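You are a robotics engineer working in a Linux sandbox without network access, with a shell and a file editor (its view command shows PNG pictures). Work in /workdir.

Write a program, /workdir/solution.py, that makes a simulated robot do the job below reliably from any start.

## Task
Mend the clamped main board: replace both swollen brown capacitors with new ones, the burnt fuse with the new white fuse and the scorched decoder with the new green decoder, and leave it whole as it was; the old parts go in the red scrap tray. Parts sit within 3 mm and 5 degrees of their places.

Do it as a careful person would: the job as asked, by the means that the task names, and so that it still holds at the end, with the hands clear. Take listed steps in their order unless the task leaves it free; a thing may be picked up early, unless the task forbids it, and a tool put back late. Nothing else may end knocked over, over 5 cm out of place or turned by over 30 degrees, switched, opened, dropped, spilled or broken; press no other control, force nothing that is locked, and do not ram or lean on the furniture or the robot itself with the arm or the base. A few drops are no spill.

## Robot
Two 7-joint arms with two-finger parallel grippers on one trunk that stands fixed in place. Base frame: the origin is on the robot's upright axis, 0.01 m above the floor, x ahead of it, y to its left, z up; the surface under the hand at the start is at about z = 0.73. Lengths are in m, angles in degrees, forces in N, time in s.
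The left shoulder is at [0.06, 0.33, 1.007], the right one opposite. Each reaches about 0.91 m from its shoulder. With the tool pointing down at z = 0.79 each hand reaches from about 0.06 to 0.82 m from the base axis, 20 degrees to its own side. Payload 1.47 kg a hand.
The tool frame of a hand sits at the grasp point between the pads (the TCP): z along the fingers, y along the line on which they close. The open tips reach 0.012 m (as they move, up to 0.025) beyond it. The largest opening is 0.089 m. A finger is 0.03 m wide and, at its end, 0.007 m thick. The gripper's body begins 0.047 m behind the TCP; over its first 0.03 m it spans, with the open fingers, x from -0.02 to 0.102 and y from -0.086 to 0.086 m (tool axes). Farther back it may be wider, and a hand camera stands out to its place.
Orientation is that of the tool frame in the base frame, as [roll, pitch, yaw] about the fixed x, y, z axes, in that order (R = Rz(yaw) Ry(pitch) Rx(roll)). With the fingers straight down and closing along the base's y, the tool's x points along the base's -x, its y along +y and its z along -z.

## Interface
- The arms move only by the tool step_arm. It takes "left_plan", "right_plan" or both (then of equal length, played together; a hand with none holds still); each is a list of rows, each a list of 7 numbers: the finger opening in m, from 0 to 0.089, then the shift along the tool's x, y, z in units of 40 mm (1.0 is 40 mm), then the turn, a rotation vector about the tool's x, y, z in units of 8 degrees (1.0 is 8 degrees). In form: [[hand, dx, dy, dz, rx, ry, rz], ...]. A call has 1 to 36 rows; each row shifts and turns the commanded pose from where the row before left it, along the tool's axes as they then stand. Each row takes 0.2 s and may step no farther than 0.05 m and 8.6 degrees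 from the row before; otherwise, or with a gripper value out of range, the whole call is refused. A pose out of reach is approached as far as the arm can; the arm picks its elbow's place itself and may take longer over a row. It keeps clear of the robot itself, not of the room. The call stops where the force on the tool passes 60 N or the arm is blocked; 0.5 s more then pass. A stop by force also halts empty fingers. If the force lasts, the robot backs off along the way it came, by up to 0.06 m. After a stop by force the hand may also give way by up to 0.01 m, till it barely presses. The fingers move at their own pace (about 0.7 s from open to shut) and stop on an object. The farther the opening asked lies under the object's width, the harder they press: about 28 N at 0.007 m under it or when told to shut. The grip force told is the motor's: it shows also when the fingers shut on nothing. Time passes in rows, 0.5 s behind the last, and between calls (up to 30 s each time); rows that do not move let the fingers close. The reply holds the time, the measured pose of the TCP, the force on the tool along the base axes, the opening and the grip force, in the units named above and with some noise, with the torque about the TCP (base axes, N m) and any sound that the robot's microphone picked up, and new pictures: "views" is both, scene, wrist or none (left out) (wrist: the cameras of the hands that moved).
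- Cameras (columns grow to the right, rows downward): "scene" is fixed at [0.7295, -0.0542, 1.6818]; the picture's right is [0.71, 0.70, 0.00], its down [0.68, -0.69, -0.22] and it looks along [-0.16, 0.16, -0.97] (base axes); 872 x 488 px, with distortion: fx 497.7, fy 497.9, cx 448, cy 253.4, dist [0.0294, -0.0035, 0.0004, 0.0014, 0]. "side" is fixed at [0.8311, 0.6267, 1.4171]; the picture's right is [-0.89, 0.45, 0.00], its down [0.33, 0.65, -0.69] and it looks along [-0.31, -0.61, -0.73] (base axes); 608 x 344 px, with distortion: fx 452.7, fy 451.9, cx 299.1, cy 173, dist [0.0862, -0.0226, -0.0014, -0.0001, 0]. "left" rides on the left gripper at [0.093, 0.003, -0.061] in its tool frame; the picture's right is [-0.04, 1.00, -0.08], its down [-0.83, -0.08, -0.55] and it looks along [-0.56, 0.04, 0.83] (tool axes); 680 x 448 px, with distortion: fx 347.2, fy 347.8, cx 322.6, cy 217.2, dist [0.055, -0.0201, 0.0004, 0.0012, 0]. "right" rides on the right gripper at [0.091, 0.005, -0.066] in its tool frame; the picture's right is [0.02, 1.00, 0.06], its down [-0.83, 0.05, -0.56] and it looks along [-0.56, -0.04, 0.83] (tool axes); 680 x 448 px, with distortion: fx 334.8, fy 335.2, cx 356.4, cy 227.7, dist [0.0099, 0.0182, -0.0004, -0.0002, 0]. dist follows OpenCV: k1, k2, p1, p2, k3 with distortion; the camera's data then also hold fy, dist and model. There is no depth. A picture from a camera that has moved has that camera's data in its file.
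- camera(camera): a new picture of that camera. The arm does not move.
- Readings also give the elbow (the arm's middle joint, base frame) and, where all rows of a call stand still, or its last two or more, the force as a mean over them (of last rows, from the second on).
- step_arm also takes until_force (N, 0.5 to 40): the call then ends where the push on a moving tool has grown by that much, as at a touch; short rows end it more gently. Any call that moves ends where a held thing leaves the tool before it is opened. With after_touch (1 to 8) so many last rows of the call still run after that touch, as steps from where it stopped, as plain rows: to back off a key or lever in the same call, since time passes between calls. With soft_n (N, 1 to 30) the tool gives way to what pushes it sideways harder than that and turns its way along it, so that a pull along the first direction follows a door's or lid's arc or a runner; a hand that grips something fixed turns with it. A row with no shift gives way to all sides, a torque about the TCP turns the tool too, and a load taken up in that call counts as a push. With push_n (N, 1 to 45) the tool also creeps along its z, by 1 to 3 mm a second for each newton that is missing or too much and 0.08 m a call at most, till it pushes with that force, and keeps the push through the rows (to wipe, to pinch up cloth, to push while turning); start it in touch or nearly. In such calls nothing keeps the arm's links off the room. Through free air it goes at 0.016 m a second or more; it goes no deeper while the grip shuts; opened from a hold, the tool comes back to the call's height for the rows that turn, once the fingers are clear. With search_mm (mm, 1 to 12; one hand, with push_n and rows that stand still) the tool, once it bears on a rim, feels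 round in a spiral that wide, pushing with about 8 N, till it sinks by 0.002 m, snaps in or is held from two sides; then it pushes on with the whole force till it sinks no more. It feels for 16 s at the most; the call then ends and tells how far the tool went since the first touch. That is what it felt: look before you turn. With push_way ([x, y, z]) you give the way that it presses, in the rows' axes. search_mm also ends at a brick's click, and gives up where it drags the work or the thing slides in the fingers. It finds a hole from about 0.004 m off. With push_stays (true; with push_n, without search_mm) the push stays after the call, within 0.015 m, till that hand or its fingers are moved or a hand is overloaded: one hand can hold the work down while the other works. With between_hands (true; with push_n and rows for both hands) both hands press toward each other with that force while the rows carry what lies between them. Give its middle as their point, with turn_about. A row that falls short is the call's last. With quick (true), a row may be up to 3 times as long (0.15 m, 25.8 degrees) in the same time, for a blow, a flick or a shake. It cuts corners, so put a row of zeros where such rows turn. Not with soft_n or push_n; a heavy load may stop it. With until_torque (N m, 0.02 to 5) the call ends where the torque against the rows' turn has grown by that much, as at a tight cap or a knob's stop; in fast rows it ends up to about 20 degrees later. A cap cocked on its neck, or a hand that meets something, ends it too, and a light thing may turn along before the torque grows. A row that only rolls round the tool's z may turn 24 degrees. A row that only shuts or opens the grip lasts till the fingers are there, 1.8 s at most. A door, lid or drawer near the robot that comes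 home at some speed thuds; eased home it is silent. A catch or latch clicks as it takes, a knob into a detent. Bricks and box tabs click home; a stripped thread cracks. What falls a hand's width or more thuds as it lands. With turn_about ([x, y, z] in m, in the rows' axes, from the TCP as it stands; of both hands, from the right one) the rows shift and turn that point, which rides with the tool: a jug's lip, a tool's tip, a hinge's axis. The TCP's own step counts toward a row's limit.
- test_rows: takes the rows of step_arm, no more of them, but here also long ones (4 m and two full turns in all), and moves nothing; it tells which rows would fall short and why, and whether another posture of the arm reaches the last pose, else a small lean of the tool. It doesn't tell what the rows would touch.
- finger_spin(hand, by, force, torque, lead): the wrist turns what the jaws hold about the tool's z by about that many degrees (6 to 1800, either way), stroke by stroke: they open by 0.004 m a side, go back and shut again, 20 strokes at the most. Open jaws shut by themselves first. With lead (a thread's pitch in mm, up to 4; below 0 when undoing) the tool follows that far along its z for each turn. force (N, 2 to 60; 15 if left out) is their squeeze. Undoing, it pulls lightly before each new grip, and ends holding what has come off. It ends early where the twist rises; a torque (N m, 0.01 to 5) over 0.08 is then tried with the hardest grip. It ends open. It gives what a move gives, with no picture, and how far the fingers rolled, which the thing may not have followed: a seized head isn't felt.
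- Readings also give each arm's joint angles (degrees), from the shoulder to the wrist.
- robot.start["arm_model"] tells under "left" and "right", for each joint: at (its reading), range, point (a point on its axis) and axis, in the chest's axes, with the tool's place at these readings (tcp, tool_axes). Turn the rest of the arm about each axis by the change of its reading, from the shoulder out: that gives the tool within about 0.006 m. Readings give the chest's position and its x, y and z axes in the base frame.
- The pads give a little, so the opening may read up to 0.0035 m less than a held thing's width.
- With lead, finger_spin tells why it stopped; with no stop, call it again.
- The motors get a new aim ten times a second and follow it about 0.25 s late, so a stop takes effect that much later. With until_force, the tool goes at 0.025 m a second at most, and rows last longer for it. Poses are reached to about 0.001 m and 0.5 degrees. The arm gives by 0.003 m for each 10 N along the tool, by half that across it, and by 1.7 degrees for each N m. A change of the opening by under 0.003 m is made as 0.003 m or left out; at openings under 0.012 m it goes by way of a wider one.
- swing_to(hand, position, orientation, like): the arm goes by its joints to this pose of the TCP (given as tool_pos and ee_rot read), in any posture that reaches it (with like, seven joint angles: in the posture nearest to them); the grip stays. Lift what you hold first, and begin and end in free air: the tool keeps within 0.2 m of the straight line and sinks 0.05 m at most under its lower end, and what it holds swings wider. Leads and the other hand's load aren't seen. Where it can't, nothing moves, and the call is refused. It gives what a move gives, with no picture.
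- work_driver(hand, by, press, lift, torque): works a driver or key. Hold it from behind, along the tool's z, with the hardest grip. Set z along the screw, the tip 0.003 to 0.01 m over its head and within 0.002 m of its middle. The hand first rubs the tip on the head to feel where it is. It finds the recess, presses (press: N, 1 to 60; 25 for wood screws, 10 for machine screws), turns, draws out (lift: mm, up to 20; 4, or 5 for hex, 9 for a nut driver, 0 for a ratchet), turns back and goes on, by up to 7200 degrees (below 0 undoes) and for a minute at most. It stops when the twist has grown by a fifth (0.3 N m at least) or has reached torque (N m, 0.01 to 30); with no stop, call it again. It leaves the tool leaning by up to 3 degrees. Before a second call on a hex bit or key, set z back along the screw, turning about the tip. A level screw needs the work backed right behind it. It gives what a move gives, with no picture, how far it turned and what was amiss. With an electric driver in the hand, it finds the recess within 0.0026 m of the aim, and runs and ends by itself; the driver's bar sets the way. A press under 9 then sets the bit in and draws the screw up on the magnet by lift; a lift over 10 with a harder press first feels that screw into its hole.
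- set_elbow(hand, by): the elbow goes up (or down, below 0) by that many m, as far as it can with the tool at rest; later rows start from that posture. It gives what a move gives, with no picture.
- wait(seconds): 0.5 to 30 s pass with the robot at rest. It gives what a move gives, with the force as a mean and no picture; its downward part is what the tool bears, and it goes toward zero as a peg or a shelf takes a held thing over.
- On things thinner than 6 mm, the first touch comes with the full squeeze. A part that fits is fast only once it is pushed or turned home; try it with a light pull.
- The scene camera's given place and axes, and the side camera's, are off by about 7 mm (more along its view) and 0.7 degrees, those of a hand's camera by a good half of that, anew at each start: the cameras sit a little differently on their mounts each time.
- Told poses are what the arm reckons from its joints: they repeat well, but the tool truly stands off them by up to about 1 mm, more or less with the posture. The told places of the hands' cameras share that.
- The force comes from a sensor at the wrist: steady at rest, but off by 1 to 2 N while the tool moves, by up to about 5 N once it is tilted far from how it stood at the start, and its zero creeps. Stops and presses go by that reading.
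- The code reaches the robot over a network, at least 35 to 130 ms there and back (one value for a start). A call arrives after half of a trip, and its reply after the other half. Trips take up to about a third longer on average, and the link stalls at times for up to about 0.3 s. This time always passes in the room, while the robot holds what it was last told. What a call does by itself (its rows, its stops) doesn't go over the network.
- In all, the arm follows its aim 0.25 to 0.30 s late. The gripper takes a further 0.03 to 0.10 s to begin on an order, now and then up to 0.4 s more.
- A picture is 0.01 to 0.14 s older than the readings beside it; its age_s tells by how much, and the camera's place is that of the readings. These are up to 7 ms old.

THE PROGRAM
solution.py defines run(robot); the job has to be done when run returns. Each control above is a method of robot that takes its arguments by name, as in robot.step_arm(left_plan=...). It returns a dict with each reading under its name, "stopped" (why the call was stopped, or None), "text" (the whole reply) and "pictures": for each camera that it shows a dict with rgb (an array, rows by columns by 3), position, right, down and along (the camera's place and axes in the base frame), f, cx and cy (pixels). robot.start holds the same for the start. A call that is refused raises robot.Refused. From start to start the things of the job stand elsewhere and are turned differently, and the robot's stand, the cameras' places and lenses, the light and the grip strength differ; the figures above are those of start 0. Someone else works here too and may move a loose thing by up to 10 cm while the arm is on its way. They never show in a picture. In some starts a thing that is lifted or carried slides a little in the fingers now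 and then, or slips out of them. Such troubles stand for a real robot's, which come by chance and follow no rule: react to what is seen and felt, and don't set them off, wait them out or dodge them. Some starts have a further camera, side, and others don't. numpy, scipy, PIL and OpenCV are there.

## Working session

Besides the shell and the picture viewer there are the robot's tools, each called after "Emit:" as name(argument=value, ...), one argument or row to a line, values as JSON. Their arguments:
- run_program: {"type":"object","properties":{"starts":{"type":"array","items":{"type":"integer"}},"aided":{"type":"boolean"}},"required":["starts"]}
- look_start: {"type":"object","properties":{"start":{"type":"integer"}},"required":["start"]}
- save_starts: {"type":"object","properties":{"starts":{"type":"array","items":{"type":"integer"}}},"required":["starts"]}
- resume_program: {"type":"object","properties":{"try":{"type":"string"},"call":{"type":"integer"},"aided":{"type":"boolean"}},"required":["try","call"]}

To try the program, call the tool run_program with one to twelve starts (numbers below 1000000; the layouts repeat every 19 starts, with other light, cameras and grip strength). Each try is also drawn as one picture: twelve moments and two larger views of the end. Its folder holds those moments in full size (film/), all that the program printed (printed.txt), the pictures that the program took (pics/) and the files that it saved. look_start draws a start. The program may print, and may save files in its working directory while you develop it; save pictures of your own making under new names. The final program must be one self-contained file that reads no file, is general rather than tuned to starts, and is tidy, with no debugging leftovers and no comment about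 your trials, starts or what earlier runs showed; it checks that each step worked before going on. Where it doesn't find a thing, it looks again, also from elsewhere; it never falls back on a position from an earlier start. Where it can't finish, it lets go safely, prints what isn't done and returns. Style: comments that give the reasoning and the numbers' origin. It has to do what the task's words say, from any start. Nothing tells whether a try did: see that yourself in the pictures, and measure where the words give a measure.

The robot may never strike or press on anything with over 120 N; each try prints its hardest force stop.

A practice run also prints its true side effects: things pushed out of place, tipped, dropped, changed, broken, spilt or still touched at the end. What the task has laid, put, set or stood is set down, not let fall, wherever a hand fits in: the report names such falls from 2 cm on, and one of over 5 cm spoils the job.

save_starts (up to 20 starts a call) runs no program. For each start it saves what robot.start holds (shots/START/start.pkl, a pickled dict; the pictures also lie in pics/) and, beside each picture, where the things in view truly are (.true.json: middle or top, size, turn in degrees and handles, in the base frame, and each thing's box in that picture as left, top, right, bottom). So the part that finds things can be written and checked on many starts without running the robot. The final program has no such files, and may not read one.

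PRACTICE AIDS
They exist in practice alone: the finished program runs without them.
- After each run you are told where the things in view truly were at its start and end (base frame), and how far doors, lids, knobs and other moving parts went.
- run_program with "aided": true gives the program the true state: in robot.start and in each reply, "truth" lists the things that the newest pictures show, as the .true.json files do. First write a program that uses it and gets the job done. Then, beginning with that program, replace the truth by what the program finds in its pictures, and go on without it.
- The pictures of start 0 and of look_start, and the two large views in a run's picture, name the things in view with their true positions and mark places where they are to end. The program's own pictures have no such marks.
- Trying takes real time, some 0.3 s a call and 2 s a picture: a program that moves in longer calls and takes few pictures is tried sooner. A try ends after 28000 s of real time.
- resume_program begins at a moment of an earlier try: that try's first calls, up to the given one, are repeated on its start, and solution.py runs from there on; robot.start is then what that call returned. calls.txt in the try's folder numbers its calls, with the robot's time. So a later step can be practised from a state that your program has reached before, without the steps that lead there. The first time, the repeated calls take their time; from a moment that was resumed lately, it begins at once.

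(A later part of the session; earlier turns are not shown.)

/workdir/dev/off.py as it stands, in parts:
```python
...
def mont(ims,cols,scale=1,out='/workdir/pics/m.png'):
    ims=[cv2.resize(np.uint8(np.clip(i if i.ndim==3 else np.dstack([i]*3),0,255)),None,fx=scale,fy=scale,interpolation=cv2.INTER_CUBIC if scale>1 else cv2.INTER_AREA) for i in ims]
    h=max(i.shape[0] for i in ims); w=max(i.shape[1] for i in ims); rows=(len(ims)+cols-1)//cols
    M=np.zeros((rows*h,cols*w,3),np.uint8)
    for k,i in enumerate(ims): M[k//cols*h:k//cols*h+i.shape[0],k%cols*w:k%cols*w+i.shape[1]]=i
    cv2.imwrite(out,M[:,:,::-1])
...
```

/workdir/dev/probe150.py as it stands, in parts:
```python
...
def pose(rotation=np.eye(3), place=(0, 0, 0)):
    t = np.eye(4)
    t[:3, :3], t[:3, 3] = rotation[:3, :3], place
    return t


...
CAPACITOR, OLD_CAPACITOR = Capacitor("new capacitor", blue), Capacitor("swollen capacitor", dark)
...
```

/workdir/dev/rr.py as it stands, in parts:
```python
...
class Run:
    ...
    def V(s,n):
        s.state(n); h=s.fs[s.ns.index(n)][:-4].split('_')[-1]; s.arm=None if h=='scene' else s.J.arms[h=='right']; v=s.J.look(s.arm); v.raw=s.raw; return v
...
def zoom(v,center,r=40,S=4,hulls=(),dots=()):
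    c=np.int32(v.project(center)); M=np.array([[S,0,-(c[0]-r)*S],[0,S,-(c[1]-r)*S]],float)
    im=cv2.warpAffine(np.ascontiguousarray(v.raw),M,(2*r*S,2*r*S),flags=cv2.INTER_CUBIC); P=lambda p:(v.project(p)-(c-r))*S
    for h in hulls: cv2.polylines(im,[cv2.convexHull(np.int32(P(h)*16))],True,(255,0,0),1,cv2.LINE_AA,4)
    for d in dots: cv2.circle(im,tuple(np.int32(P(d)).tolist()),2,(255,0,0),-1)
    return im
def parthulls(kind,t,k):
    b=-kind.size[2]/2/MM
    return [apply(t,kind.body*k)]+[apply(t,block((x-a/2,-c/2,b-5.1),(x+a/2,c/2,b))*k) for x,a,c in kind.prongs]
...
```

```bash
cd /workdir && awk '/^271 /{f=1} f{print} /slipped/{if(f)exit}' runs/039_start151/log.txt | grep -E "^#|camera" | sed -E 's/T\(//g' | cut -c1-260 | head -50; cat dev/rr.py
```

```text
277 camera right
#   fit register [-0.0 0.1 -0.0 -0.0 0.0 -0.1] 1.00
# register [644.9 16.9 769.0] [0.0 0.0 -86.0]) 1.2529
# >> fit_new (seat:capacitor)
# found_in -> False 0.0s
282 camera left
# spot_loose -> () 0.9s
# examine -> None 1.1s
286 camera left
# spot_loose -> ((1.54 new capacitor [632.5 281.8 755.3] [-170.0 90.0 0.0])) (1.31 new fuse [594.5 267.8 747.7] [0.0 0.0 60.0]))) 0.9s
288 camera left
#   fit measure_loose [-1.4 0.3 0.1 -0.7 -1.2 -4.6] 0.79
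#   fit measure_loose [-1.4 0.3 0.0 -0.4 -0.8 -29.3] 0.84
#   fit measure_loose [-1.3 0.3 0.1 -0.2 -1.5 20.2] 0.70
#   fit measure_loose [-0.9 4.8 -6.8 1.9 0.2 -4.8] 0.22
#   fit measure_loose [-0.8 3.3 0.1 -0.7 -1.0 -4.6] 0.84
#   fit measure_loose [-1.9 -2.6 0.1 1.3 -1.5 -4.6] 0.84
#   fit measure_loose [-1.5 -0.1 2.9 4.2 1.1 -3.8] 0.81
#   fit measure_loose [-1.5 -0.1 2.9 4.2 1.1 -3.8] 0.81
#   fit measure_loose [-0.9 0.1 -2.5 2.9 3.6 -4.9] 0.50
#   fit measure_loose [5.2 4.6 -0.9 -6.3 1.5 -2.3] 0.08
#   fit measure_loose [-1.4 0.3 -3.8 0.9 2.7 -2.1] 0.75
#   fit measure_loose [3.3 5.0 1.1 8.9 -1.9 -3.4] 0.13
#   fit measure_loose [-3.1 0.5 -2.7 6.3 6.7 -2.8] 0.95
#   fit settled [-0.4 0.7 0.0 0.0 -0.0 -1.0] 0.24
# examine -> [629.4 282.3 759.4] [165.0 -41.0 -175.0]) 2.4s
# choose_grip -> (left Grip([642.1 276.8 780.2] [-168.0 2.0 -5.0]) 20.7 c-6.5) 0.014) 0.0s
291 camera left
# >> pick_up (new capacitor [629.4 282.3 759.4] [165.0 -41.0 -175.0]) left Grip([642.1 276.8 780.2] [-168.0 2.0 -5.0]) 20.7 c-6.5) 0.014)
295 camera left
#   fit pick_up [-0.9 -0.3 0.5 0.0 -0.0 -0.6] 0.88
# settle [-0.1 0.1 0.1] [0.1 0.1 -0.2]
# FAILED in pick_up the new capacitor has slipped away
from off import *
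import json
KINDS={k.name:k for k in(CAPACITOR,OLD_CAPACITOR,DECODER,OLD_DECODER,FUSE,OLD_FUSE,COVER)}; KINDS[None]=None
class Run:
    def __init__(s,name):
        s.R=R=sorted(glob.glob('/workdir/runs/'+name+'*'))[0]+'/'
        s.start,s.rec,pr=pickle.load(open(R+'rec.pkl','rb'))
        for p in s.start['pictures'].values(): p['rgb']=np.zeros((4,4,3))
        s.Refused=Exception; s.J=Repair(s); s.B=s.J.bench; s.log=open(R+'log.txt').read().split('\n')
        s.ns=sorted(s.rec); s.fs=[f for f in sorted(glob.glob(R+'pics/*.png'),key=lambda f:int(f.split('/')[-1].split('_')[0])) if not f.split('/')[-1].startswith('000')]
        for n,im,h in zip(('board_print','cover_print'),pr,((.074,.044),COVER.size[:2]/2-2*MM)):
            p=Print.__new__(Print); p.points=grid(pose(),*h,Print.STEP); p.image=np.float32(im); setattr(s.B,n,p)
    def camera(s,camera):
        f=s.fs[s.ns.index(s.n)]; p=json.load(open(f[:-3]+'json')); p['rgb']=cv2.imread(f)[:,:,::-1]; s.raw=p['rgb']; return dict(pictures={camera:p})
    def state(s,n):
        st=s.rec[n]; s.n=n
        for a,d in zip(s.J.arms,st['arms']): a.__dict__.update(d); a.load=KINDS[d['load']]
        s.B.__dict__.update(st['bench']); s.B.loose=[(KINDS[e[0]],*e[1:]) for e in st['loose']]
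        for x,h in zip(s.B.seats,st['holds']): x.holds=KINDS[h]
    def V(s,n):
        s.state(n); h=s.fs[s.ns.index(n)][:-4].split('_')[-1]; s.arm=None if h=='scene' else s.J.arms[h=='right']; v=s.J.look(s.arm); v.raw=s.raw; return v
    def cams(s,line,before=0,after=0):
        c=[(i,int(l.split()[0])) for i,l in enumerate(s.log) if ' camera ' in l and l[0]!='#']
        return ([n for i,n in c if i<line][-before:] if before else [])+[n for i,n in c if i>=line][:after]
def zoom(v,center,r=40,S=4,hulls=(),dots=()):
    c=np.int32(v.project(center)); M=np.array([[S,0,-(c[0]-r)*S],[0,S,-(c[1]-r)*S]],float)
    im=cv2.warpAffine(np.ascontiguousarray(v.raw),M,(2*r*S,2*r*S),flags=cv2.INTER_CUBIC); P=lambda p:(v.project(p)-(c-r))*S
    for h in hulls: cv2.polylines(im,[cv2.convexHull(np.int32(P(h)*16))],True,(255,0,0),1,cv2.LINE_AA,4)
    for d in dots: cv2.circle(im,tuple(np.int32(P(d)).tolist()),2,(255,0,0),-1)
    return im
def parthulls(kind,t,k):
    b=-kind.size[2]/2/MM
    return [apply(t,kind.body*k)]+[apply(t,block((x-a/2,-c/2,b-5.1),(x+a/2,c/2,b))*k) for x,a,c in kind.prongs]
e=lambda t:((t[:3,3]*1000).round(1),Rotation.from_matrix(t[:3,:3]).as_euler('xyz',degrees=True).round(1))
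```

```bash
cd /workdir && cat src/b2_parts.py
```

```text
# ---------------------------------------------------------------- the parts
# All things of the job share one scale k, which is measured on the board. The sizes here are in mm
# at k = 1, read off close-up pictures. A part's frame lies at its body's middle and is parallel to
# the board's when the part is seated.

class Grip:
    """A hand's pose on a part, the part's width between the pads, and a cost: lower is better."""

    def __init__(self, t, width, cost):
        self.t, self.width, self.cost = t, width, cost
        self.around = []        # boxes that the open fingers have to pass

    def on(self, t):
        return Grip(t @ self.t, self.width, self.cost)

    def up(self):
        """The steepest way up in the plane of the pads."""
        return unit(Z - self.t[:3, 1] * self.t[2, 1])

    def clear(self, boxes, play):
        """Whether the hand is free, both shut on the part and open by that much more."""
        return hand_clear(self.t, self.width + play, self.around + boxes) and hand_clear(self.t, self.width, boxes)


class Kind:
    """A kind of part. Each kind gives its `body`, as points on its convex hull, and in mm:
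    depths  how far under its top the finger tips hold it at its seat, the safest hold first;
    reach   how far under its middle they go when it lies loose, which is nearly to the ground;
    entry   the height over its home under which it stands in its seat and no longer on the rim."""

    PRONG_LENGTH = 5.1
    lying = pose()          # turns it onto its side, with its longest extent along x
    prongs = ()             # pins or tabs as (x, size along x, size along y); they key it to its socket
    round = False           # whether it may roll about its long axis
    yaw_step, tilts = 180, (0, -10, 10, -20, 20, -30, 30)      # of a hand that holds it at its seat

    def __init__(self, name, tone):
        self.name, self.tone = name, tone
        self.size = np.ptp(self.body, axis=0)
        self.footprint = np.abs(self.lying[:3, :3] @ self.size)
        self.solid = np.vstack([self.body] + [np.array([x * MM, 0, -self.size[2] / 2 - self.PRONG_LENGTH * MM])
                                              for x, _, _ in self.prongs])

    def box(self, t, k):
        return Box(t, -k * (self.size / 2 + bool(self.prongs) * self.PRONG_LENGTH * MM * Z), k * self.size / 2)

    def outlines(self, view, place, k, behind=()):
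        return [Outline(view, self.body * k, self.tone, place, 0.8, behind)]

    def marks(self, view, place, t, k):
        """More outlines for a part near pose t, once it is known which way round it is: its prongs."""
        bottom, body = -self.size[2] / 2 / MM, Box(t, -k * self.size / 2, k * self.size / 2)
        return [Outline(view, k * block((x - size_x / 2, -size_y / 2, bottom - self.PRONG_LENGTH),
                                        (x + size_x / 2, size_y / 2, bottom)), white, place, 1, [body])
                for x, size_x, size_y in self.prongs]

    def roll(self, view, t, k):
        """The turn about its own axis that its outline leaves open; none if it is not round."""
        return pose()

    def doubt(self, view, t, k):
        """How much a view over the board speaks against pose t, apart from the edges."""
        return 0

    def refine(self, views, t, k, behind, spread, reaches=(5, 3, 2)):
        """The pose near t that fits the views best, and its support."""
        outlines = [outline for view in views for outline in self.outlines(view, lambda x: moved(t, x), k, behind)]
        x, support = fit(outlines, spread, reaches)
        return moved(t, x), support

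    def spot(self, rgb, seen, points, k, count):
        """Likely poses of such parts in a level map, as (score, pose); 1 is a clear find. Gaps as wide
        as a capacitor's stripe are closed. A patch that is far too big or runs off the map is cloth."""
        step = np.linalg.norm(points[0, 1, :2] - points[0, 0, :2])
        likeness = ndimage.grey_closing(ramp(self.tone(rgb), 0.25, 0.55) * seen, round(0.01 / step))
        patches = ndimage.label(np.pad(likeness > 0.3, 5, constant_values=True))[0]
        areas = np.bincount(patches.ravel())[patches] * (patches > 0) * step ** 2
        likeness *= areas[5:-5, 5:-5] < 4 * np.prod(self.footprint[:2] * k)
        return [(score / 0.6, t @ self.lying)
                for score, t in best_rectangles(likeness, points, self.footprint[:2] * k, count=count)]

    def seat_grips(self, k):
        """The ways to hold the part by its top as it goes in or out, in the part's frame."""
        for depth, tilt, yaw in itertools.product(self.depths, self.tilts, range(0, 360, self.yaw_step)):
            attitude = pointing_down(yaw, tilt)
            width = k * np.ptp(self.body @ attitude[:3, 1])
            yield Grip(placed(attitude, tip(width) * Z, (k * self.size[2] / 2 - depth * MM) * Z), width,
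                       abs(tilt) / 25 + (self.depths[0] - depth) / 4)

    def flatness(self, t):
        """1 for a part that lies on its side, 0 for one that stands on end or on edge."""
        length, _, thickness = (t @ inverse(self.lying))[2, :3]
        return np.sqrt(max(1 - length ** 2, 0)) if self.round else abs(thickness)

    def rest_frame(self, t):
        """For a loose part: z upward as far as its shape allows, and x along its longer side."""
        axes = list((t @ inverse(self.lying))[:3, :3].T)
        if self.round and self.flatness(t) > 0.7:
            up = Z - axes[0] * axes[0][2]
        else:
            up = axes.pop(np.abs(axes)[:, 2].argmax())
        return frame(up * up[2], np.cross(up * up[2], axes[0]), t[:3, 3])

    def extent(self, t, k):
        """The box round a loose part, prongs included."""
        corners = apply(inverse(self.rest_frame(t)) @ t, self.solid * k)
        return Box(self.rest_frame(t), corners.min(0), corners.max(0))

    def loose_grip(self, box, yaw, tilt=0, roll=0, slide=0.0, raised=0.0, skew=0):
        """A grip on a loose part with that extent. The middle of the tips, or with a tilt their lower
        corner, lies `slide` from its middle toward the camera, and `reach` less `raised` below it."""
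        across, width = pointing_down(yaw + skew, 0, roll), 2 * box.half[1 - yaw // 90 % 2]
        place = apply(across, [slide, 0, self.reach * MM - raised])
        cost = (abs(tilt) + abs(roll) + 3 * abs(skew)) / 40 + (abs(slide) + 3 * raised) / 0.02
        return Grip(box.t @ placed(across @ turn(Y, tilt), lowest_point(width, tilt), place), width, cost)

    def any_grips(self, t, k, skews=(0,), places=5):
        """All ways to lift a loose part, at so many places along it; its prongs, or a fuse's ends, give the
        poorest hold. Pads that close askew turn the part to suit them, if it fits between them when open."""
        box, tilts = self.extent(t, k), (0, -20, -10, 10, 20, 40)
        for yaw, skew, tilt, raised in itertools.product((0, 90, 180, 270), skews, tilts, (0, 0.5, 0.8)):
            farthest = max(box.half[yaw // 90 % 2] - 6 * MM + (0 if tilt else FINGER_HALF_WIDTH - MM), 0)
            rolls = (0, -15, 15, -30, 30) if self.round and self.flatness(t) > 0.7 and not yaw % 180 else (0,)
            for roll, slide in itertools.product(rolls, np.unique(np.linspace(-farthest, farthest, places))):
                grip = self.loose_grip(box, yaw, tilt, roll, slide, raised * self.reach * MM, skew)
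                grip.cost += 1.5 * (abs(grip.t[:3, 1] @ t[:3, 2 if self.prongs else 0]) > 0.7)
                if self.flatness(t) < 0.7:
                    grip.cost -= 8 * max(self.flatness(hand @ inverse(grip.t) @ t) for hand in leans(grip.t))
                grip.around = [box] if skew else []
                yield grip

    def ready_grips(self, t, k):
        """The grips on a loose part from which it can be fitted. A part with prongs is held by the
        11 mm next to them, prongs to the camera, which leaves its top to the other hand."""
        box = self.extent(t, k)
        yaw = 90 * round(heading(-t[:3, 2] @ box.t[:3, :3]) / 90)
        slide = k * (self.size[2] - self.PRONG_LENGTH * MM) / 2 - 10.5 * MM + FINGER_HALF_WIDTH
        return [self.loose_grip(box, yaw, 0, roll, slide) for roll in ((0, -15, 15) if self.round else (0,))]


class Capacitor(Kind):
    """A can with two unlike pins, so it goes in only one way round."""

    body = np.vstack([drum(7.6, -11.4, 11.4), drum(8.25, -10.75, 10.75)])
    lying, round, prongs = turn(Y, 90), True, ((-3.8, 1, 3), (3.8, 3, 1))
    yaw_step, depths, reach, entry = 30, (14.5, 12), 7, 2.9
    TOP = 11.6      # the level of its bare metal top, which is 13 mm across

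    def marks(self, view, place, t, k):
        """The glossy sleeve mirrors the fingers beside it, but the top's edge is always sharp."""
        facing = unit(apply(inverse(t), view.t[:3, 3]))[2] > 0.3
        return [Outline(view, drum(6.5, self.TOP, self.TOP) * k, white, place)] * int(facing)

    def roll(self, view, t, k):
        """The least turn that lays its axes on the cross that is scored in its top."""
        angles = np.arange(-45, 315, 0.5)
        spokes = np.array([(r * np.cos(a), r * np.sin(a), self.TOP) for r in np.linspace(2, 4.5, 6)
                           for a in np.radians(angles)])
        middles = grid(pose(), 1.2, 1.2, 0.3).reshape(-1, 1, 3)
        rgb = view.colours(view.project(apply(t, (middles + spokes) * k * MM)))
        darkness = dark(rgb).reshape(len(middles), -1, 180).mean(1)       # the four arms are summed
        lines = -ndimage.gaussian_filter1d(darkness, 14, order=2, mode="wrap")
        return turn(Z, angles[lines.max(0).argmax()])


class Decoder(Kind):
    """A card that stands on a long and a short tab, with a dot on its top over the long one."""

    body, lying, prongs = block((-15, -3, -8.4), (15, 3, 8.4)), turn(X, 90), ((-4.3, 13.6, 1.2), (9, 5.2, 1.2))
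    depths, reach, entry = (12, 9), 2.6, 2.2
    dot = drum(1.13, 8.4, 8.4) - 12 * MM * X

    def marks(self, view, place, t, k):
        """The white dot on its top, and that top's edges, fix its pitch."""
        marks = super().marks(view, place, t, k)
        if unit(apply(inverse(t), view.t[:3, 3]))[2] > 0.3:
            marks += [Outline(view, self.dot * k, white, place),
                      Outline(view, block((-15, -3, 8.4), (15, 3, 8.4)) * k, self.tone, place, 1)]
        return marks


class Cover(Kind):
    """The tin shield over the decoder."""

    body = block((-22.75, -15.9, -13.35), (22.75, 15.9, 13.35))
    yaw_step, depths, reach, entry = 90, (18,), 8, 2.3

    def flatness(self, t):
        """Only the right way up will do."""
        return (1 + t[2, 2]) / 2

    def refine(self, views, t, k, behind, spread, reaches=(5, 3, 2)):
        """Its upright sides may mirror the ground, so that only its uppermost face has clear edges."""
        face = self.body[np.argsort(self.body @ t[2, :3])[4:]] * k
        outlines = [Outline(view, face, self.tone, lambda x: moved(t, x), 1, behind) for view in views]
        x, support = fit(outlines, spread, reaches)
        whole = super().refine(views, t, k, behind, spread, reaches)
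        return whole if whole[1] > support - 0.1 else (moved(t, x), support)


class Fuse(Kind):
    """A barrel with two end caps, which lie in two clips either way round."""

    body, round, reach, entry = apply(turn(Y, 90), drum(2.25, -12, 12)), True, 2.0, 3.3
    barrel = apply(turn(Y, 90), drum(2.3, -7, 7))

    def outlines(self, view, place, k, behind=()):
        """The barrel has a colour of its own; the end caps mirror their surroundings."""
        return [Outline(view, self.barrel * k, self.tone, place, 0.3, behind),
                Outline(view, self.body * k, self.tone, place, 1, behind)]

    def doubt(self, view, t, k):
        """The fingers hide most of its edges, but where the green board shows, it cannot be."""
        axis = apply(t, np.outer(np.linspace(-0.46, 0.46, 24), k * self.size * X))
        return 2 * np.mean(ramp(green(view.colours(view.project(axis))), 0.3, 0.6) * view.sees(axis))

    def spot(self, rgb, seen, points, k, count):
        """It may differ little from the table, but nothing else there is a short thin bar."""
        found = best_rectangles(self.tone(rgb) - 0.7 * red(rgb), points, self.footprint[:2] * k, ridge_score,
                                ndimage.binary_erosion(seen, iterations=3), count)
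        return [(score / 0.3, t) for score, t in found]

    def ready_grips(self, t, k, deeper=0.0):
        """The clips are closer together than a finger is wide, so only a finger's corner fits. Its
        edges rise at 40 and 50 degrees, so it sits 1.3 mm off the middle to clear both clips alike."""
        return [self.loose_grip(self.extent(t, k), yaw, 40, 0, -1.3 * MM, -deeper) for yaw in (0, 180)]

    def seat_grips(self, k):
        """In the clips there is no ground right under it, so the fingers can take a safer hold."""
        return self.ready_grips(pose(), k, 0.7 * MM)


CAPACITOR, OLD_CAPACITOR = Capacitor("new capacitor", blue), Capacitor("swollen capacitor", dark)
DECODER, OLD_DECODER = Decoder("new decoder", green), Decoder("scorched decoder", dark)
FUSE, OLD_FUSE = Fuse("new fuse", white), Fuse("burnt fuse", dark)
COVER = Cover("shield cover", white)
NEW_PARTS = (CAPACITOR, DECODER, FUSE)


def measure_loose(kind, views, guess, k, behind):
    """A loose part's pose and its support. A stripe or a neighbour may have misled the first guess,
    or the part may stand on end or lean on something, so while it fits badly, such poses are tried,
    and then edges are sought farther off. The later a pose is tried, the less likely it is."""
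    flat, starts, fits = kind.rest_frame(guess), [guess], []
    turns = [(turn(Z, yaw), 0) for yaw in (25, -25, 90)] + [(pose(), aside) for aside in (3, -3)]
    turns += [(turn(Z, yaw) @ turn(axis, angle), 0) for angle in (90, 25, -25, 55, -55) for yaw in (0, 90)
              for axis in ((Y,) if kind.round else (X, Y))]
    for turned, aside in turns:
        t = flat @ shift(aside * MM * Y) @ turned @ kind.lying
        starts.append(shift(k * (np.ptp(kind.body @ t[2, :3]) - np.ptp(kind.body @ guess[2, :3])) / 2 * Z) @ t)
    for farther, start in itertools.product(((), (20, 14)), starts):
        t, support = kind.refine(views, start, k, behind, (4, 4, 3, 5, 5, 10), (*farther, 8, 5, 3, 2, 2))
        depth = -min(box.distance(apply(t, 0.8 * k * kind.body)).min() for box in behind)
        support -= 0.5 * ramp(depth, 2.5 * MM, 5.5 * MM)        # it cannot reach into what stands there
        fits.append((support - 0.025 * np.sqrt(len(fits)), t, support))
        if support > 0.87:
            break
    return max(fits, key=lambda found: found[0])[1:]


def keying_evidence(kind, view, t, k):
    """How well a picture shows the prongs, and a capacitor's stripe and top, where pose t puts them."""
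    eye, bottom, evidence = apply(inverse(t), view.t[:3, 3]), -kind.size[2] / 2 / MM, 0
    across = unit(np.cross(Z, eye))
    pixel = np.linalg.norm(eye) / view.lens[0, 0] / k / MM

    def colours(points, behind=()):
        points = apply(t, np.asarray(points) * k * MM)
        return view.colours(view.project(points)), view.sees(points, behind)

    body = [Box(t, -k * kind.size / 2, k * kind.size / 2)]
    for x, size_x, size_y in kind.prongs:       # each prong has two long edges
        half = (abs(across[0]) * size_x + abs(across[1]) * size_y) / 2
        line = np.linspace((x, 0, bottom - 1.5), (x, 0, bottom - 4.5), 6)
        for side in (-across, across):
            (inner, outer), seen = colours([line + side * max(half - 1.5 * pixel, 0),
                                            line + side * (half + 1.5 * pixel)], body)
            contrast = seen.all(0) @ np.log((inner + 15) / (outer + 15)) / len(line)
            evidence += min(np.sqrt(np.mean(contrast ** 2)), 0.8)
    if kind is DECODER and unit(eye)[2] > 0.3:      # the dot is brighter than the top's other end
        (dot, plain), seen = colours([kind.dot / MM * [side, 1, 1] for side in (1, -1)])
        evidence += seen.all() * np.clip(np.median(white(dot) - white(plain)), -0.8, 0.8)
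    if kind is CAPACITOR:
        # The pale stripe lies on the -x side and is 45 degrees wide. Unlike glare, it has sharp borders.
        for side in (-1, 1):
            outs = np.array([turn(Z, 180 + side * angle)[:3, 0] for angle in np.linspace(16.5, 28.5, 5)])
            lines = np.array([outs * 8.25 + z * Z for z in range(-9, 8, 2)])
            (inner, outer), seen = colours([lines - side * across * 1.2 * pixel, lines + side * across * 1.2 * pixel])
            seen = seen.all((0, 2))
            step = np.max(seen @ np.log((inner[..., 0] + 15) / (outer[..., 0] + 15))) / max(seen.sum(), 1)
            facing = outs[2] @ unit(eye * [1, 1, 0])
            evidence += ramp(facing, 0.3, 0.55) * ramp(seen.sum(), 0, 4) * (2 * ramp(step, 0.1, 0.4) - 1)
        ring = drum(1, 0, 0)[:36] / MM
        rgb, seen = colours([ring * 8.25 + z * Z for z in range(-9, 10, 3)])
        seen &= ring @ unit(eye * [1, 1, 0]) > 0.35
        end, end_seen = colours(ring * 4 + kind.TOP * np.sign(eye[2]) * Z)
        if abs(eye[2]) > 0.25 * np.linalg.norm(eye) and seen.any() and end_seen.any():
            # In red light the metal top is brighter than the blue sleeve; the underside is not.
            metal = np.log((np.median(end[end_seen, 0]) + 15) / (np.percentile(rgb[seen, 0], 30) + 15))
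            evidence += np.sign(eye[2]) * (ramp(metal, 0, 0.5) - 0.5)
    return evidence


def key_turn(kind, sightings, k, step=10):
    """The turn of a part within its own outline that the sightings (view, pose) bear out best."""
    turns = (turn(X, end) @ turn(Z, roll) for end in (0, 180) for roll in range(0, 360, step if kind.round else 180))
    return max(turns, key=lambda turned: sum(keying_evidence(kind, view, t @ turned, k) for view, t in sightings))
```

```bash
cd /workdir && sed -n 20,224p src/b3_bench.py
```

```text
    PLATE = block((-76, -45.8, -0.5), (76, 45.8, 0))
    TRAY_FLOOR, MAT_TOP, TABLE_TOP = -16.8, -19.2, -25.35
    CLAMP = (((-80, -50, MAT_TOP), (80, 50, -12)), ((-76, -46, -12), (76, 46, 0)))
    FITTINGS = (((-21, 10, 0), (-7, 24, 2.5)), ((32, -44, 0), (68, -25, 11)),                     # chip, jacks
                ((-58, -26, 0), (-42, -17, 5.5)), ((-58, 18, 0), (-42, 27, 5.5)),                 # sockets
                ((21, 10, 0), (52, 17, 5.5)))
    CLIPS = (((-15.5, -34.2, 0), (-9.3, -25.8, 11)), ((5.3, -34.2, 0), (11.5, -25.8, 11)))
    MAT = ((-250, -79.5, TABLE_TOP - MAT_TOP), (250, 79.5, 0))
    HOLDERS = (((-187.5, 36, 0), (-172.5, 44, 8.4)), ((-141.5, 36, 0), (-126.5, 44, 8.4)),        # pink, on the mat
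               ((-193.2, -21, 0), (-188.8, -9, 8.4)), ((-175.2, -21, 0), (-170.8, -9, 8.4)),
               ((-142.5, -22.2, 0), (-114.5, -15.8, 8.4)))
    TRAY = np.array([51.5, 43.5, 22]) * MM     # half its length and width, and its height

    def __init__(self):
        # Until the survey, only the height counts: the table is at about 0.73 and the clamp 3 cm high.
        self.board, self.k = shift((0.6, 0, 0.77)), 1.28
        self.capacitors = [Seat(OLD_CAPACITOR, CAPACITOR, (-50.3, y, 16.9)) for y in (22.8, -21.3)]
        self.fuse = Seat(OLD_FUSE, FUSE, (-2.2, -29.1, 7.4))
        self.decoder = Seat(OLD_DECODER, DECODER, (36.1, 13.65, 13.9))
        self.cover = Seat(COVER, COVER, (36.1, 13.65, 13.65))
        self.seats = [*self.capacitors, self.fuse, self.decoder, self.cover]
        self.mat = self.tray = self.tray_size = self.board_print = self.cover_print = None
        self.loose = []      # (kind, pose) of the parts that were last seen lying about

    def level(self, height):
        """The z of a height that is given over the board's top, in mm at k = 1."""
        return self.board[2, 3] + height * self.k * MM

    def boxes(self, t, corners):
        return [Box(t, *np.multiply(pair, self.k * MM)) for pair in corners]

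    def seated(self, seat):
        return self.board @ shift(seat.place * self.k)

    def on_board(self, but=()):
        """All that stands on the board, but for some seats' parts. The fuse's grips are made to fit its clips."""
        boxes = self.boxes(self.board, self.FITTINGS + self.CLIPS * (self.fuse not in but))
        filled = [seat for seat in self.seats if seat.holds and seat not in but]
        return boxes + [seat.holds.box(self.seated(seat), self.k) for seat in filled]

    def tray_box(self, margin=0.0):
        """The tray as a solid."""
        return Box(self.tray, (self.tray_size + margin) * [-1, -1, 0], self.tray_size + margin)

    def tray_walls(self):
        x, y, z = self.tray_size
        return [Box(self.tray, (s * x, s * y, 0), corner) for s in (-1, 1)
                for corner in ((s * (x - 4 * MM), -s * y, z), (-s * x, s * (y - 4 * MM), z))]

    def fixtures(self, but=()):
        """All that stands on the mat."""
        boxes = self.boxes(self.board, self.CLAMP) + self.on_board(but)
        return boxes if self.mat is None else boxes + self.boxes(self.mat, self.HOLDERS) + self.tray_walls()

    def obstacles(self, margin=0.0, but=()):
        """All that a hand must keep off, widened by the margin, but for some seats' parts."""
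        boxes = [Box(shift(self.level(self.TABLE_TOP) * Z), (-2, -2, -1), (2, 2, 0))] + self.fixtures(but)
        if self.mat is not None:
            boxes += self.boxes(self.mat, [self.MAT])
        boxes += [kind.extent(t, self.k) for kind, t in self.loose]
        return [box.widened(margin) for box in boxes]

    def has_room(self, box):
        """Whether a box stays out of the mat and what stands on it, as far as their places are known."""
        points, others = box.surface(0.005), self.fixtures() + self.boxes(self.mat, [self.MAT])
        return all(other.distance(points).min() > -1.5 * MM for other in others)

    def off_mat(self, points):
        return beyond(self.mat, np.multiply(self.MAT[1][:2], self.k * MM), points)

    def over_board(self, points, margin=0.0):
        return beyond(self.board, self.PLATE.max(0)[:2] * self.k, points) < margin

    def in_tray(self, points):
        return beyond(self.tray, self.tray_size[:2], points) < -4 * MM

    def cluttered(self, points):
        """Where colour alone does not single out a part: on or by the board, and in the tray."""
        return self.over_board(points, 0.025) | self.in_tray(points)

    def onto_ground(self, points):
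        """The points on the board, the tray's floor, the mat or the table that lie under these. No part
        is so thin that it could lie on the table with its middle within 2 mm of the mat."""
        height = np.select([self.over_board(points), self.in_tray(points), self.off_mat(points) < 2 * MM],
                           [0, self.TRAY_FLOOR, self.MAT_TOP], self.TABLE_TOP)
        return points * [1, 1, 0] + np.multiply.outer(self.level(height), Z)

    def laid_flat(self, kind, t):
        """The pose of a part that lies flat on the ground under pose t."""
        middle = self.onto_ground(t[:3, 3]) + kind.footprint[2] * self.k / 2 * Z
        return pose(turn(Z, heading(kind.rest_frame(t)[:3, 0])), middle) @ kind.lying

    def settled(self, kind, views, t, support):
        """Two pictures tell height and lean poorly. So a part that they show at pose t is taken to lie
        flat if that fits as well, or if it fits fairly and there is nothing near for it to lean on."""
        flat, flat_support = kind.refine(views, self.laid_flat(kind, t), self.k, self.fixtures(),
                                         (2, 2, 0.02, 0.02, 0.02, 4))
        around = kind.extent(flat, self.k).widened(2 * MM).surface(0.005) + 2 * MM * Z
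        alone = not self.cluttered(t[:3, 3]) and all(box.distance(around).min() > 0 for box in self.obstacles())
        on_brink = abs(self.off_mat(t[:3, 3])) < 3 * MM      # there it may have tipped, by 20 degrees or more
        if alone and kind.flatness(t) > (0.96 if on_brink else 0.7) and flat_support > 0.4:
            return flat
        possible = t[2, 3] < flat[2, 3] or self.has_room(kind.box(flat, self.k))
        return flat if possible and flat_support > support - 0.1 else t

    def samples(self, view):
        """Samples of the mat's colour and of the table's in a view."""
        points = self.onto_ground(grid(self.mat, 0.45, 0.3, 0.01))
        rgb, seen = view.ground(points, self.fixtures())
        return [rgb[seen & ~self.in_tray(points) & (side * self.off_mat(points) > 0)] for side in (-1, 1)]

    def mat_colour(self, view):
        return np.median([(100, 100, 85), *self.samples(view)[0]], 0)       # with no mat in view, a warm grey

    def balance(self, view):
        """The gains that give the mat its usual bluish cast. Warm light would halve a capacitor's blue."""
        mat = self.mat_colour(view)
        return np.array([1, 1, 1.07 * mat[:2].max() / mat[2]])

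    def plain(self, view, points):
        """Which points show the colour of the mat or of the table, whichever lies under them or beside them."""
        rgb = view.colours(view.project(points))
        mat, table = (resembles(rgb, sample) & (side * self.off_mat(points) > -0.015)
                      for side, sample in zip((-1, 1), self.samples(view)))
        return (mat | table) & ~self.over_board(points, -5 * MM)

    def bare(self, view, points):
        """Which points of the ground are in sight, and which of them show mere mat or table."""
        seen = view.ground(points, self.fixtures())[1]
        return seen, seen & self.plain(view, points)

    def foreign(self, kind, view, points):
        """Which points may lie in a part of this kind, going by their colour. Tin mirrors any ground."""
        rgb = view.colours(view.project(points))
        hues = {red: red(rgb), green: green(rgb), blue: blue(rgb * self.balance(view))}
        hues_fit = np.all([(value > 0.45) == (hue is kind.tone) for hue, value in hues.items()], 0)
        return hues_fit if kind is COVER else hues_fit & ~self.plain(view, points)

    def shows(self, kind, views, t):
        """Whether the colours in a view bear out a part at pose t. Edges alone are found all over the board."""
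        core = Box(t, -0.35 * self.k * kind.size, 0.35 * self.k * kind.size).surface(0.002)
        return max(np.mean(self.foreign(kind, view, core) & view.sees(core)) for view in views) > 0.5

    def spot_loose(self, view, middle, half, step):
        """The likely new parts in a square of the ground, as (score, kind, pose). A part has bare
        ground round it, unlike a fold of cloth, and what is taken for one part is not used again."""
        ground = self.onto_ground(grid(shift(middle), half, half, step))
        seen, bare = (cv2.blur(np.float32(mask), (int(0.08 / step),) * 2) for mask in self.bare(view, ground))
        taken = [box.widened(1.5 * MM) for box in self.fixtures()] + [self.tray_box()]
        taken += [kind.box(t, self.k).widened(5 * MM) for kind, t in self.loose if kind is COVER]
        found = []
        for kind, count, gains in ((CAPACITOR, 3, self.balance(view)), (DECODER, 1, 1), (FUSE, 4, 1)):
            points = ground + kind.footprint[2] * self.k / 2 * Z
            rgb, free = view.ground(points, taken)
            for score, t in kind.spot(rgb * gains, free, points, self.k, count):
                at = np.linalg.norm(points - t[:3, 3], axis=-1).argmin()
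                if kind is FUSE and rgb[..., 0].flat[at] < 1.22 * self.mat_colour(view)[0]:
                    score *= 0.35       # likely a narrow strip of mat; in red the fuse is 1.5 times as bright or more
                if score > 0.4 and bare.flat[at] > 0.5 * seen.flat[at]:
                    found.append((score, kind, t))
                    half = self.k * kind.size * [0.55, 0.55, 0.85]      # the prongs may be at either end
                    taken.append(Box(t, -half, half))
        return found

    def spot_near(self, kind, view, guess):
        """A better guess at a part's pose: the patch of its size near by that is least like the ground.
        Only on open ground can it have rolled far."""
        points = self.onto_ground(grid(shift(guess[:3, 3]), 0.12, 0.12, 0.0012)) + kind.footprint[2] * self.k / 2 * Z
        others = [other.box(t, self.k).widened(3 * MM) for other, t in self.loose if other is not kind]
        seen = np.where(self.over_board(points), *(view.ground(points, boxes + others)[1]
                                                   for boxes in (self.on_board(), self.fixtures())))
        distance = np.linalg.norm((points - guess[:3, 3])[..., :2], axis=-1)
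        nearness = ramp(distance, np.where(self.cluttered(points), 0.05, 0.2), 0)
        score, t = best_rectangles(self.foreign(kind, view, points) & seen, points, kind.footprint[:2] * self.k,
                                   allowed=nearness)[0]
        return t @ kind.lying if score > 0.2 else guess

    def spot_tumbled(self, view, guess):
        """The likeliest pose of the cover near a guessed one, from the edges of whichever face is up."""
        ground, found = self.onto_ground(guess[:3, 3]), []
        for tumbled in (pose(), turn(X, 90), turn(Z, 90) @ turn(Y, 90)):
            size = np.abs(apply(tumbled, COVER.size)) * self.k
            points = grid(shift(ground + size[2] * Z), 0.13, 0.13, 0.001)
            rgb, seen = view.ground(points)
            likely = cv2.blur(np.float32(self.foreign(COVER, view, points) & seen), (25, 25))
            slopes = np.gradient(np.log(rgb + 20), axis=(1, 0))
            score, t = best_rectangles(slopes, points, size[:2], frame_score, likely, angles=range(0, 180, 4))[0]
            found.append((score, t @ shift(-size[2] / 2 * Z) @ tumbled))
        return max(found, key=lambda option: option[0])[1]

    def spot_fallen(self, kind, view, earlier, earlier_board):
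        """Likely poses of a part that has fallen since an earlier picture from the same place. This
        needs no colour of its own, so it also serves for old parts, and on the board or in the tray."""
        ground = self.onto_ground(grid(shift(self.board[:3, 3]), 0.3, 0.5, 0.0012))
        points = ground + kind.footprint[2] * self.k / 2 * Z
        crept = np.where(self.over_board(points)[..., None], apply(earlier_board @ inverse(self.board), points), points)
        emptied = [kind.box(self.seated(seat), self.k) for seat in self.seats if seat.old is kind and not seat.holds]
        (now, seen), (then, seen_then) = view.ground(points, self.on_board() + emptied), earlier.ground(crept)
        now, then = np.log(now + 20), np.log(then + 20)
        now -= np.median(now - then, (0, 1))
        near = np.ones((3, 3))      # the camera comes back to within a pixel
        change = np.maximum(now - cv2.dilate(then, near), cv2.erode(then, near) - now).max(-1)
        changed = ramp(change, 0.06, 0.2) * (seen & seen_then)
        found = best_rectangles(changed, points, kind.footprint[:2] * self.k, count=3)
        return [t @ kind.lying for score, t in found if score > 0.2]
```

```bash
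cd /workdir/dev && cat > t151.py <<'E'
from rr import *
r=Run('039_start151'); ims=[]
T=lambda p,a: pose(Rotation.from_euler('xyz',a,degrees=True).as_matrix(),np.array(p)/1000)
bad=T([629.4,282.3,759.4],[165,-41,-175]); good=T([635.5,282.3,755.3],[-90,-80,81])
for n in (30-2,286,288,295):
    if n not in r.ns: n=min(r.ns,key=lambda m:abs(m-n))
    v=r.V(n); ims.append(zoom(v,good[:3,3],50,3)); 
for n in (30-2,286,288,295):
    if n not in r.ns: n=min(r.ns,key=lambda m:abs(m-n))
    v=r.V(n); ims.append(zoom(v,good[:3,3],50,3,parthulls(CAPACITOR,bad,r.B.k)[:1]))
mont(ims,4)
E
python t151.py
```

```text
(no output)
```

View /workdir/pics/m.png

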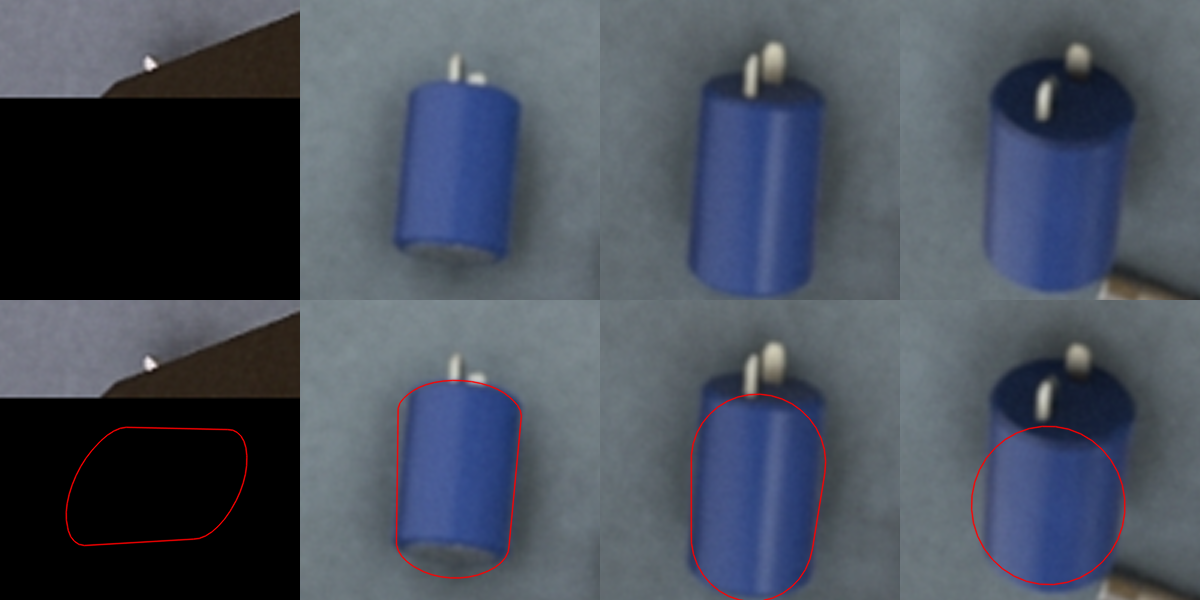

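```bash
cd /workdir && awk '/^class Outline/,/^class Finger/' src/b1_vision.py; awk '/^def fit/,/^$/' src/b1_vision.py; grep -n "def .*edge\|^def \|^class " src/b1_vision.py; ls dev | tr '\n' ' '; ls runs/*/rec.pkl | wc -l; nproc
```

```text
class Outline:
    """The outline of a convex solid in one view; place(x) is its pose for the unknowns x. An edge is
    where the tone falls. To the share `any_step`, any change of colour counts instead: that is
    sharper than a hue, and also serves for metal, which may be brighter or darker than its ground."""

    def __init__(self, view, solid, tone, place, any_step=0.0, behind=()):
        self.view, self.solid, self.tone, self.place = view, solid, tone, place
        self.any_step, self.behind = any_step, behind

    def pixels(self, x, points):
        return self.view.project(apply(self.place(x), points))

    def edges(self, x):
        """Points in sight on the outline, and beside each a point a little farther round it."""
        corners = self.pixels(x, self.solid)
        ring = cv2.convexHull(np.float32(corners), returnPoints=False)[:, 0]
        ring = np.r_[ring, ring[0]]
        run = np.r_[0, np.cumsum(np.linalg.norm(np.diff(self.solid[ring], axis=0), axis=1))]
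        at = (np.arange(90) + 0.5) / 90 * run[-1]
        points, ahead = (np.column_stack([np.interp(at + lead, run, c) for c in self.solid[ring].T])
                         for lead in (0, 0.05 * MM))
        seen = self.view.sees(apply(self.place(x), points), self.behind)
        return points[seen], ahead[seen]

    def trace(self, x, reach):
        """Search up to `reach` pixels across the outline for the steepest outward fall of the tone.
        Gives the function from the unknowns to the misses in pixels, and a weight for each."""
        points, ahead = self.edges(x)
        if not len(points):
            return lambda x: np.zeros(0), np.zeros(0)
        pixels = self.pixels(x, points)
        along = unit(self.pixels(x, ahead) - pixels)
        out = along[:, ::-1] * [1, -1]
        steps = np.arange(-reach - 4, reach + 4.1, 0.25)
        lines = pixels[:, None] + steps[:, None] * out[:, None]
        rgb = sum(self.view.colours(lines + side * along[:, None]) for side in (-1, 0, 1)) / 3
        sigma = 4 * max(0.9, reach / 8)
        tone, colour = (ndimage.gaussian_filter1d(values, sigma, 1, order=1) * 2.5 * sigma   # a sharp step's height
                        for values in (self.tone(rgb), rgb / (np.linalg.norm(rgb.mean(1), axis=1) + 25)[:, None, None]))
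        fall = self.any_step * np.linalg.norm(colour, axis=2) - (1 - self.any_step) * tone
        best = (fall * ramp(abs(steps), reach + 1, reach) * (1 - 0.3 * (steps / reach) ** 2)).argmax(1)
        rows = np.arange(len(best))
        found, weights = lines[rows, best], ramp(fall[rows, best], 0.04, 0.15)
        return lambda x: ((self.pixels(x, points) - found) * out).sum(1), weights


def fit(outlines, spread, reaches=(12, 6, 3, 2)):
    """The unknowns, each expected within its spread of 0, that lay the outlines on the pictures'
    edges. Also gives the support: the share of the outlines that then has an edge within 2 pixels,
    taken for the direction in which that is worst, so two matching long sides don't hide a slip."""
    spread = np.array(spread, float)
    x = np.zeros(len(spread))
    for reach in reaches:
        traces, weights = zip(*(outline.trace(x, reach) for outline in outlines))
        weights = np.concatenate(weights)
        miss, *nudged = (np.concatenate([trace(x + d) for trace in traces]) for d in (0, *np.diag(spread / 100)))
        slopes, step = (np.array(nudged) - miss) * 100, np.zeros(len(x))
        for tolerance in np.geomspace(2 * reach, max(reach / 4, 1.2), 6):       # stray edges count less and less
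            trust = weights / (1 + ((miss + step @ slopes) / tolerance) ** 2) ** 2 / max(1.5, reach / 2) ** 2
            step = -np.linalg.solve(slopes * trust @ slopes.T + np.eye(len(x)), slopes * trust @ miss + x / spread)
        x = x + step * spread
    good = (weights > 0) & (abs(miss + step @ slopes) < 2)
    borne_out, in_all = (slopes * share @ slopes.T + 4 * np.eye(len(x)) for share in (good, 1))
    return x, min(np.linalg.eigvals(np.linalg.solve(in_all, borne_out)).real.min(), good.sum() / 30)


class Finger(Outline):
def fit(outlines, spread, reaches=(12, 6, 3, 2)):
    """The unknowns, each expected within its spread of 0, that lay the outlines on the pictures'
    edges. Also gives the support: the share of the outlines that then has an edge within 2 pixels,
    taken for the direction in which that is worst, so two matching long sides don't hide a slip."""
    spread = np.array(spread, float)
    x = np.zeros(len(spread))
    for reach in reaches:
        traces, weights = zip(*(outline.trace(x, reach) for outline in outlines))
        weights = np.concatenate(weights)
        miss, *nudged = (np.concatenate([trace(x + d) for trace in traces]) for d in (0, *np.diag(spread / 100)))
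        slopes, step = (np.array(nudged) - miss) * 100, np.zeros(len(x))
        for tolerance in np.geomspace(2 * reach, max(reach / 4, 1.2), 6):       # stray edges count less and less
            trust = weights / (1 + ((miss + step @ slopes) / tolerance) ** 2) ** 2 / max(1.5, reach / 2) ** 2
            step = -np.linalg.solve(slopes * trust @ slopes.T + np.eye(len(x)), slopes * trust @ miss + x / spread)
        x = x + step * spread
    good = (weights > 0) & (abs(miss + step @ slopes) < 2)
    borne_out, in_all = (slopes * share @ slopes.T + 4 * np.eye(len(x)) for share in (good, 1))
    return x, min(np.linalg.eigvals(np.linalg.solve(in_all, borne_out)).real.min(), good.sum() / 30)

5:class View:
48:def grid(t, half_x, half_y, step):
57:def ramp(value, low, high):
61:def excess(rgb, channel):
66:def green(rgb):
70:def blue(rgb):
74:def red(rgb):
80:def cool(rgb):
85:def white(rgb):
89:def dark(rgb):
93:def resembles(rgb, sample):
101:def strip_mean(image, angle, length, width, along=0, across=0):
109:def patch_score(image, angle, length, width):
117:def ridge_score(image, angle, length, width):
127:def frame_score(slopes, angle, length, width):
135:def best_rectangles(image, points, size, scorer=patch_score, allowed=True, count=1, angles=range(0, 180, 10)):
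149:def block(lo, hi):
154:def drum(radius, bottom, top):
160:def scaled(t, k):
164:class Outline:
176:    def edges(self, x):
210:def fit(outlines, spread, reaches=(12, 6, 3, 2)):
230:class Finger(Outline):
245:    def edges(self, x):
251:def detail(rgb, seen):
263:class Print:
293:class Patches:
G.npy a1.py a2.py a3.py a4.py a5.py a6.py a7.py a8.py a9.py base.py blk.py c1.py c2.py cal0L.npy cal0R.npy cal1.py cal2.py cal4L.npy cal4R.npy cal7L.npy cal7R.npy cal_0.pkl cal_011_start20.pkl cal_011_start25.pkl cal_011_start30.pkl cal_011_start31.pkl cal_011_start36.pkl cal_4.pkl cal_7.pkl e0.py e1.py e2.py e3.py e30.py e31.py e32.py e33.py e34.py e35.py e36.py e37.py e38.py e39.py e4.py e40.py e41.py e42.py e43.py e44.py e45.py e46.py e47.py e48.py e5.py e6.py e7.py e8.py e9.py ed.py final_033.py final_037.py fing.py fing2.py h1.py i1.py i2.py i3.py ins.py j1.py j2.py j3.py j4.py j5.py k1.py k2.py kin.py lay.py lint.py log.py mont.py off.py p1.py p2.py pp.py probe150.py pulls.py pulls2.py q1.py q10.py q2.py q3.py q4.py q5.py q6.py q7.py q8.py q9.py r12.py res.py rr.py s0.txt s90.txt sim.py slips.py snappop.py st.py sv.py t1.py t151.py t2.py t3.py t30.py t31.py t32.py t33.py t34.py t35.py t36.py t37.py t38.py t39.py t4.py t40.py t40d.py t41.py t42.py t43.py t44.py t45.py t46.py t47.py t4b.py t5.py t6.py t7.py t8.py v1.py v2.py vis.py x1.py x2.py z.py z2.py z3.py 73
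2
```

```bash
cd /workdir && grep -l settled dev/t*.py; cat dev/t47.py | cut -c1-240 | head -40; cat dev/ed.py
```

```text
from rr import *
r=Run('032_start125'); ims=[]
ns=[n for n in r.ns if n<70][2:14]
r.state(421); board,k=r.B.board.copy(),r.B.k; ec=[a.eye_correction for a in r.J.arms]
for n in ns[:5]+[421]:
    r.V(n)
    for a,c in zip(r.J.arms,ec): a.eye_correction=c
    v=r.J.look(r.arm); v.raw=r.raw
    for sx,sy in((1,1),(-1,-1)):
        c=np.array([70*sx,40*sy,0])*MM
        ims.append(zoom(v,apply(board,c*k),25,5,[apply(board,(drum(3,0,3)+c)*k)]))
mont(ims,6,.8)
r.state(421); a=r.J.arms[1]; t=pose(a.at,np.array([699.6,-51.2,797.4])*MM); sk=apply(t,hand_skin(0))
print(sorted((round(b.distance(sk).min()*1000,1),i) for i,b in enumerate(r.B.obstacles()))[:5], len(r.B.obstacles()),[(k.name,e(t)[0]) for k,t in r.B.loose])
print(r.log[610:613])
import re
def sub(f,a,b,n=1):
    f='/workdir/src/'+f+'.py' if '/' not in f else f; s=open(f).read(); assert a in s,(f,a[:60]); open(f,'w').write(s.replace(a,b) if n==0 else s.replace(a,b,n))
def method(f,name,text,nth=0):
    """replace a def (with its indentation) by text"""
    f='/workdir/src/'+f+'.py'; s=open(f).read(); m=list(re.finditer(r'^( *)def %s\('%name,s,re.M))[nth]; ind=len(m.group(1))
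    e=re.compile(r'\n+(?= {0,%d}\S)'%ind).search(s,m.end()); end=e.start() if e else len(s.rstrip('\n'))
    open(f,'w').write(s[:m.start()]+text.strip('\n')+s[end:] if text else s[:m.start()]+s[end:].lstrip('\n'))
```

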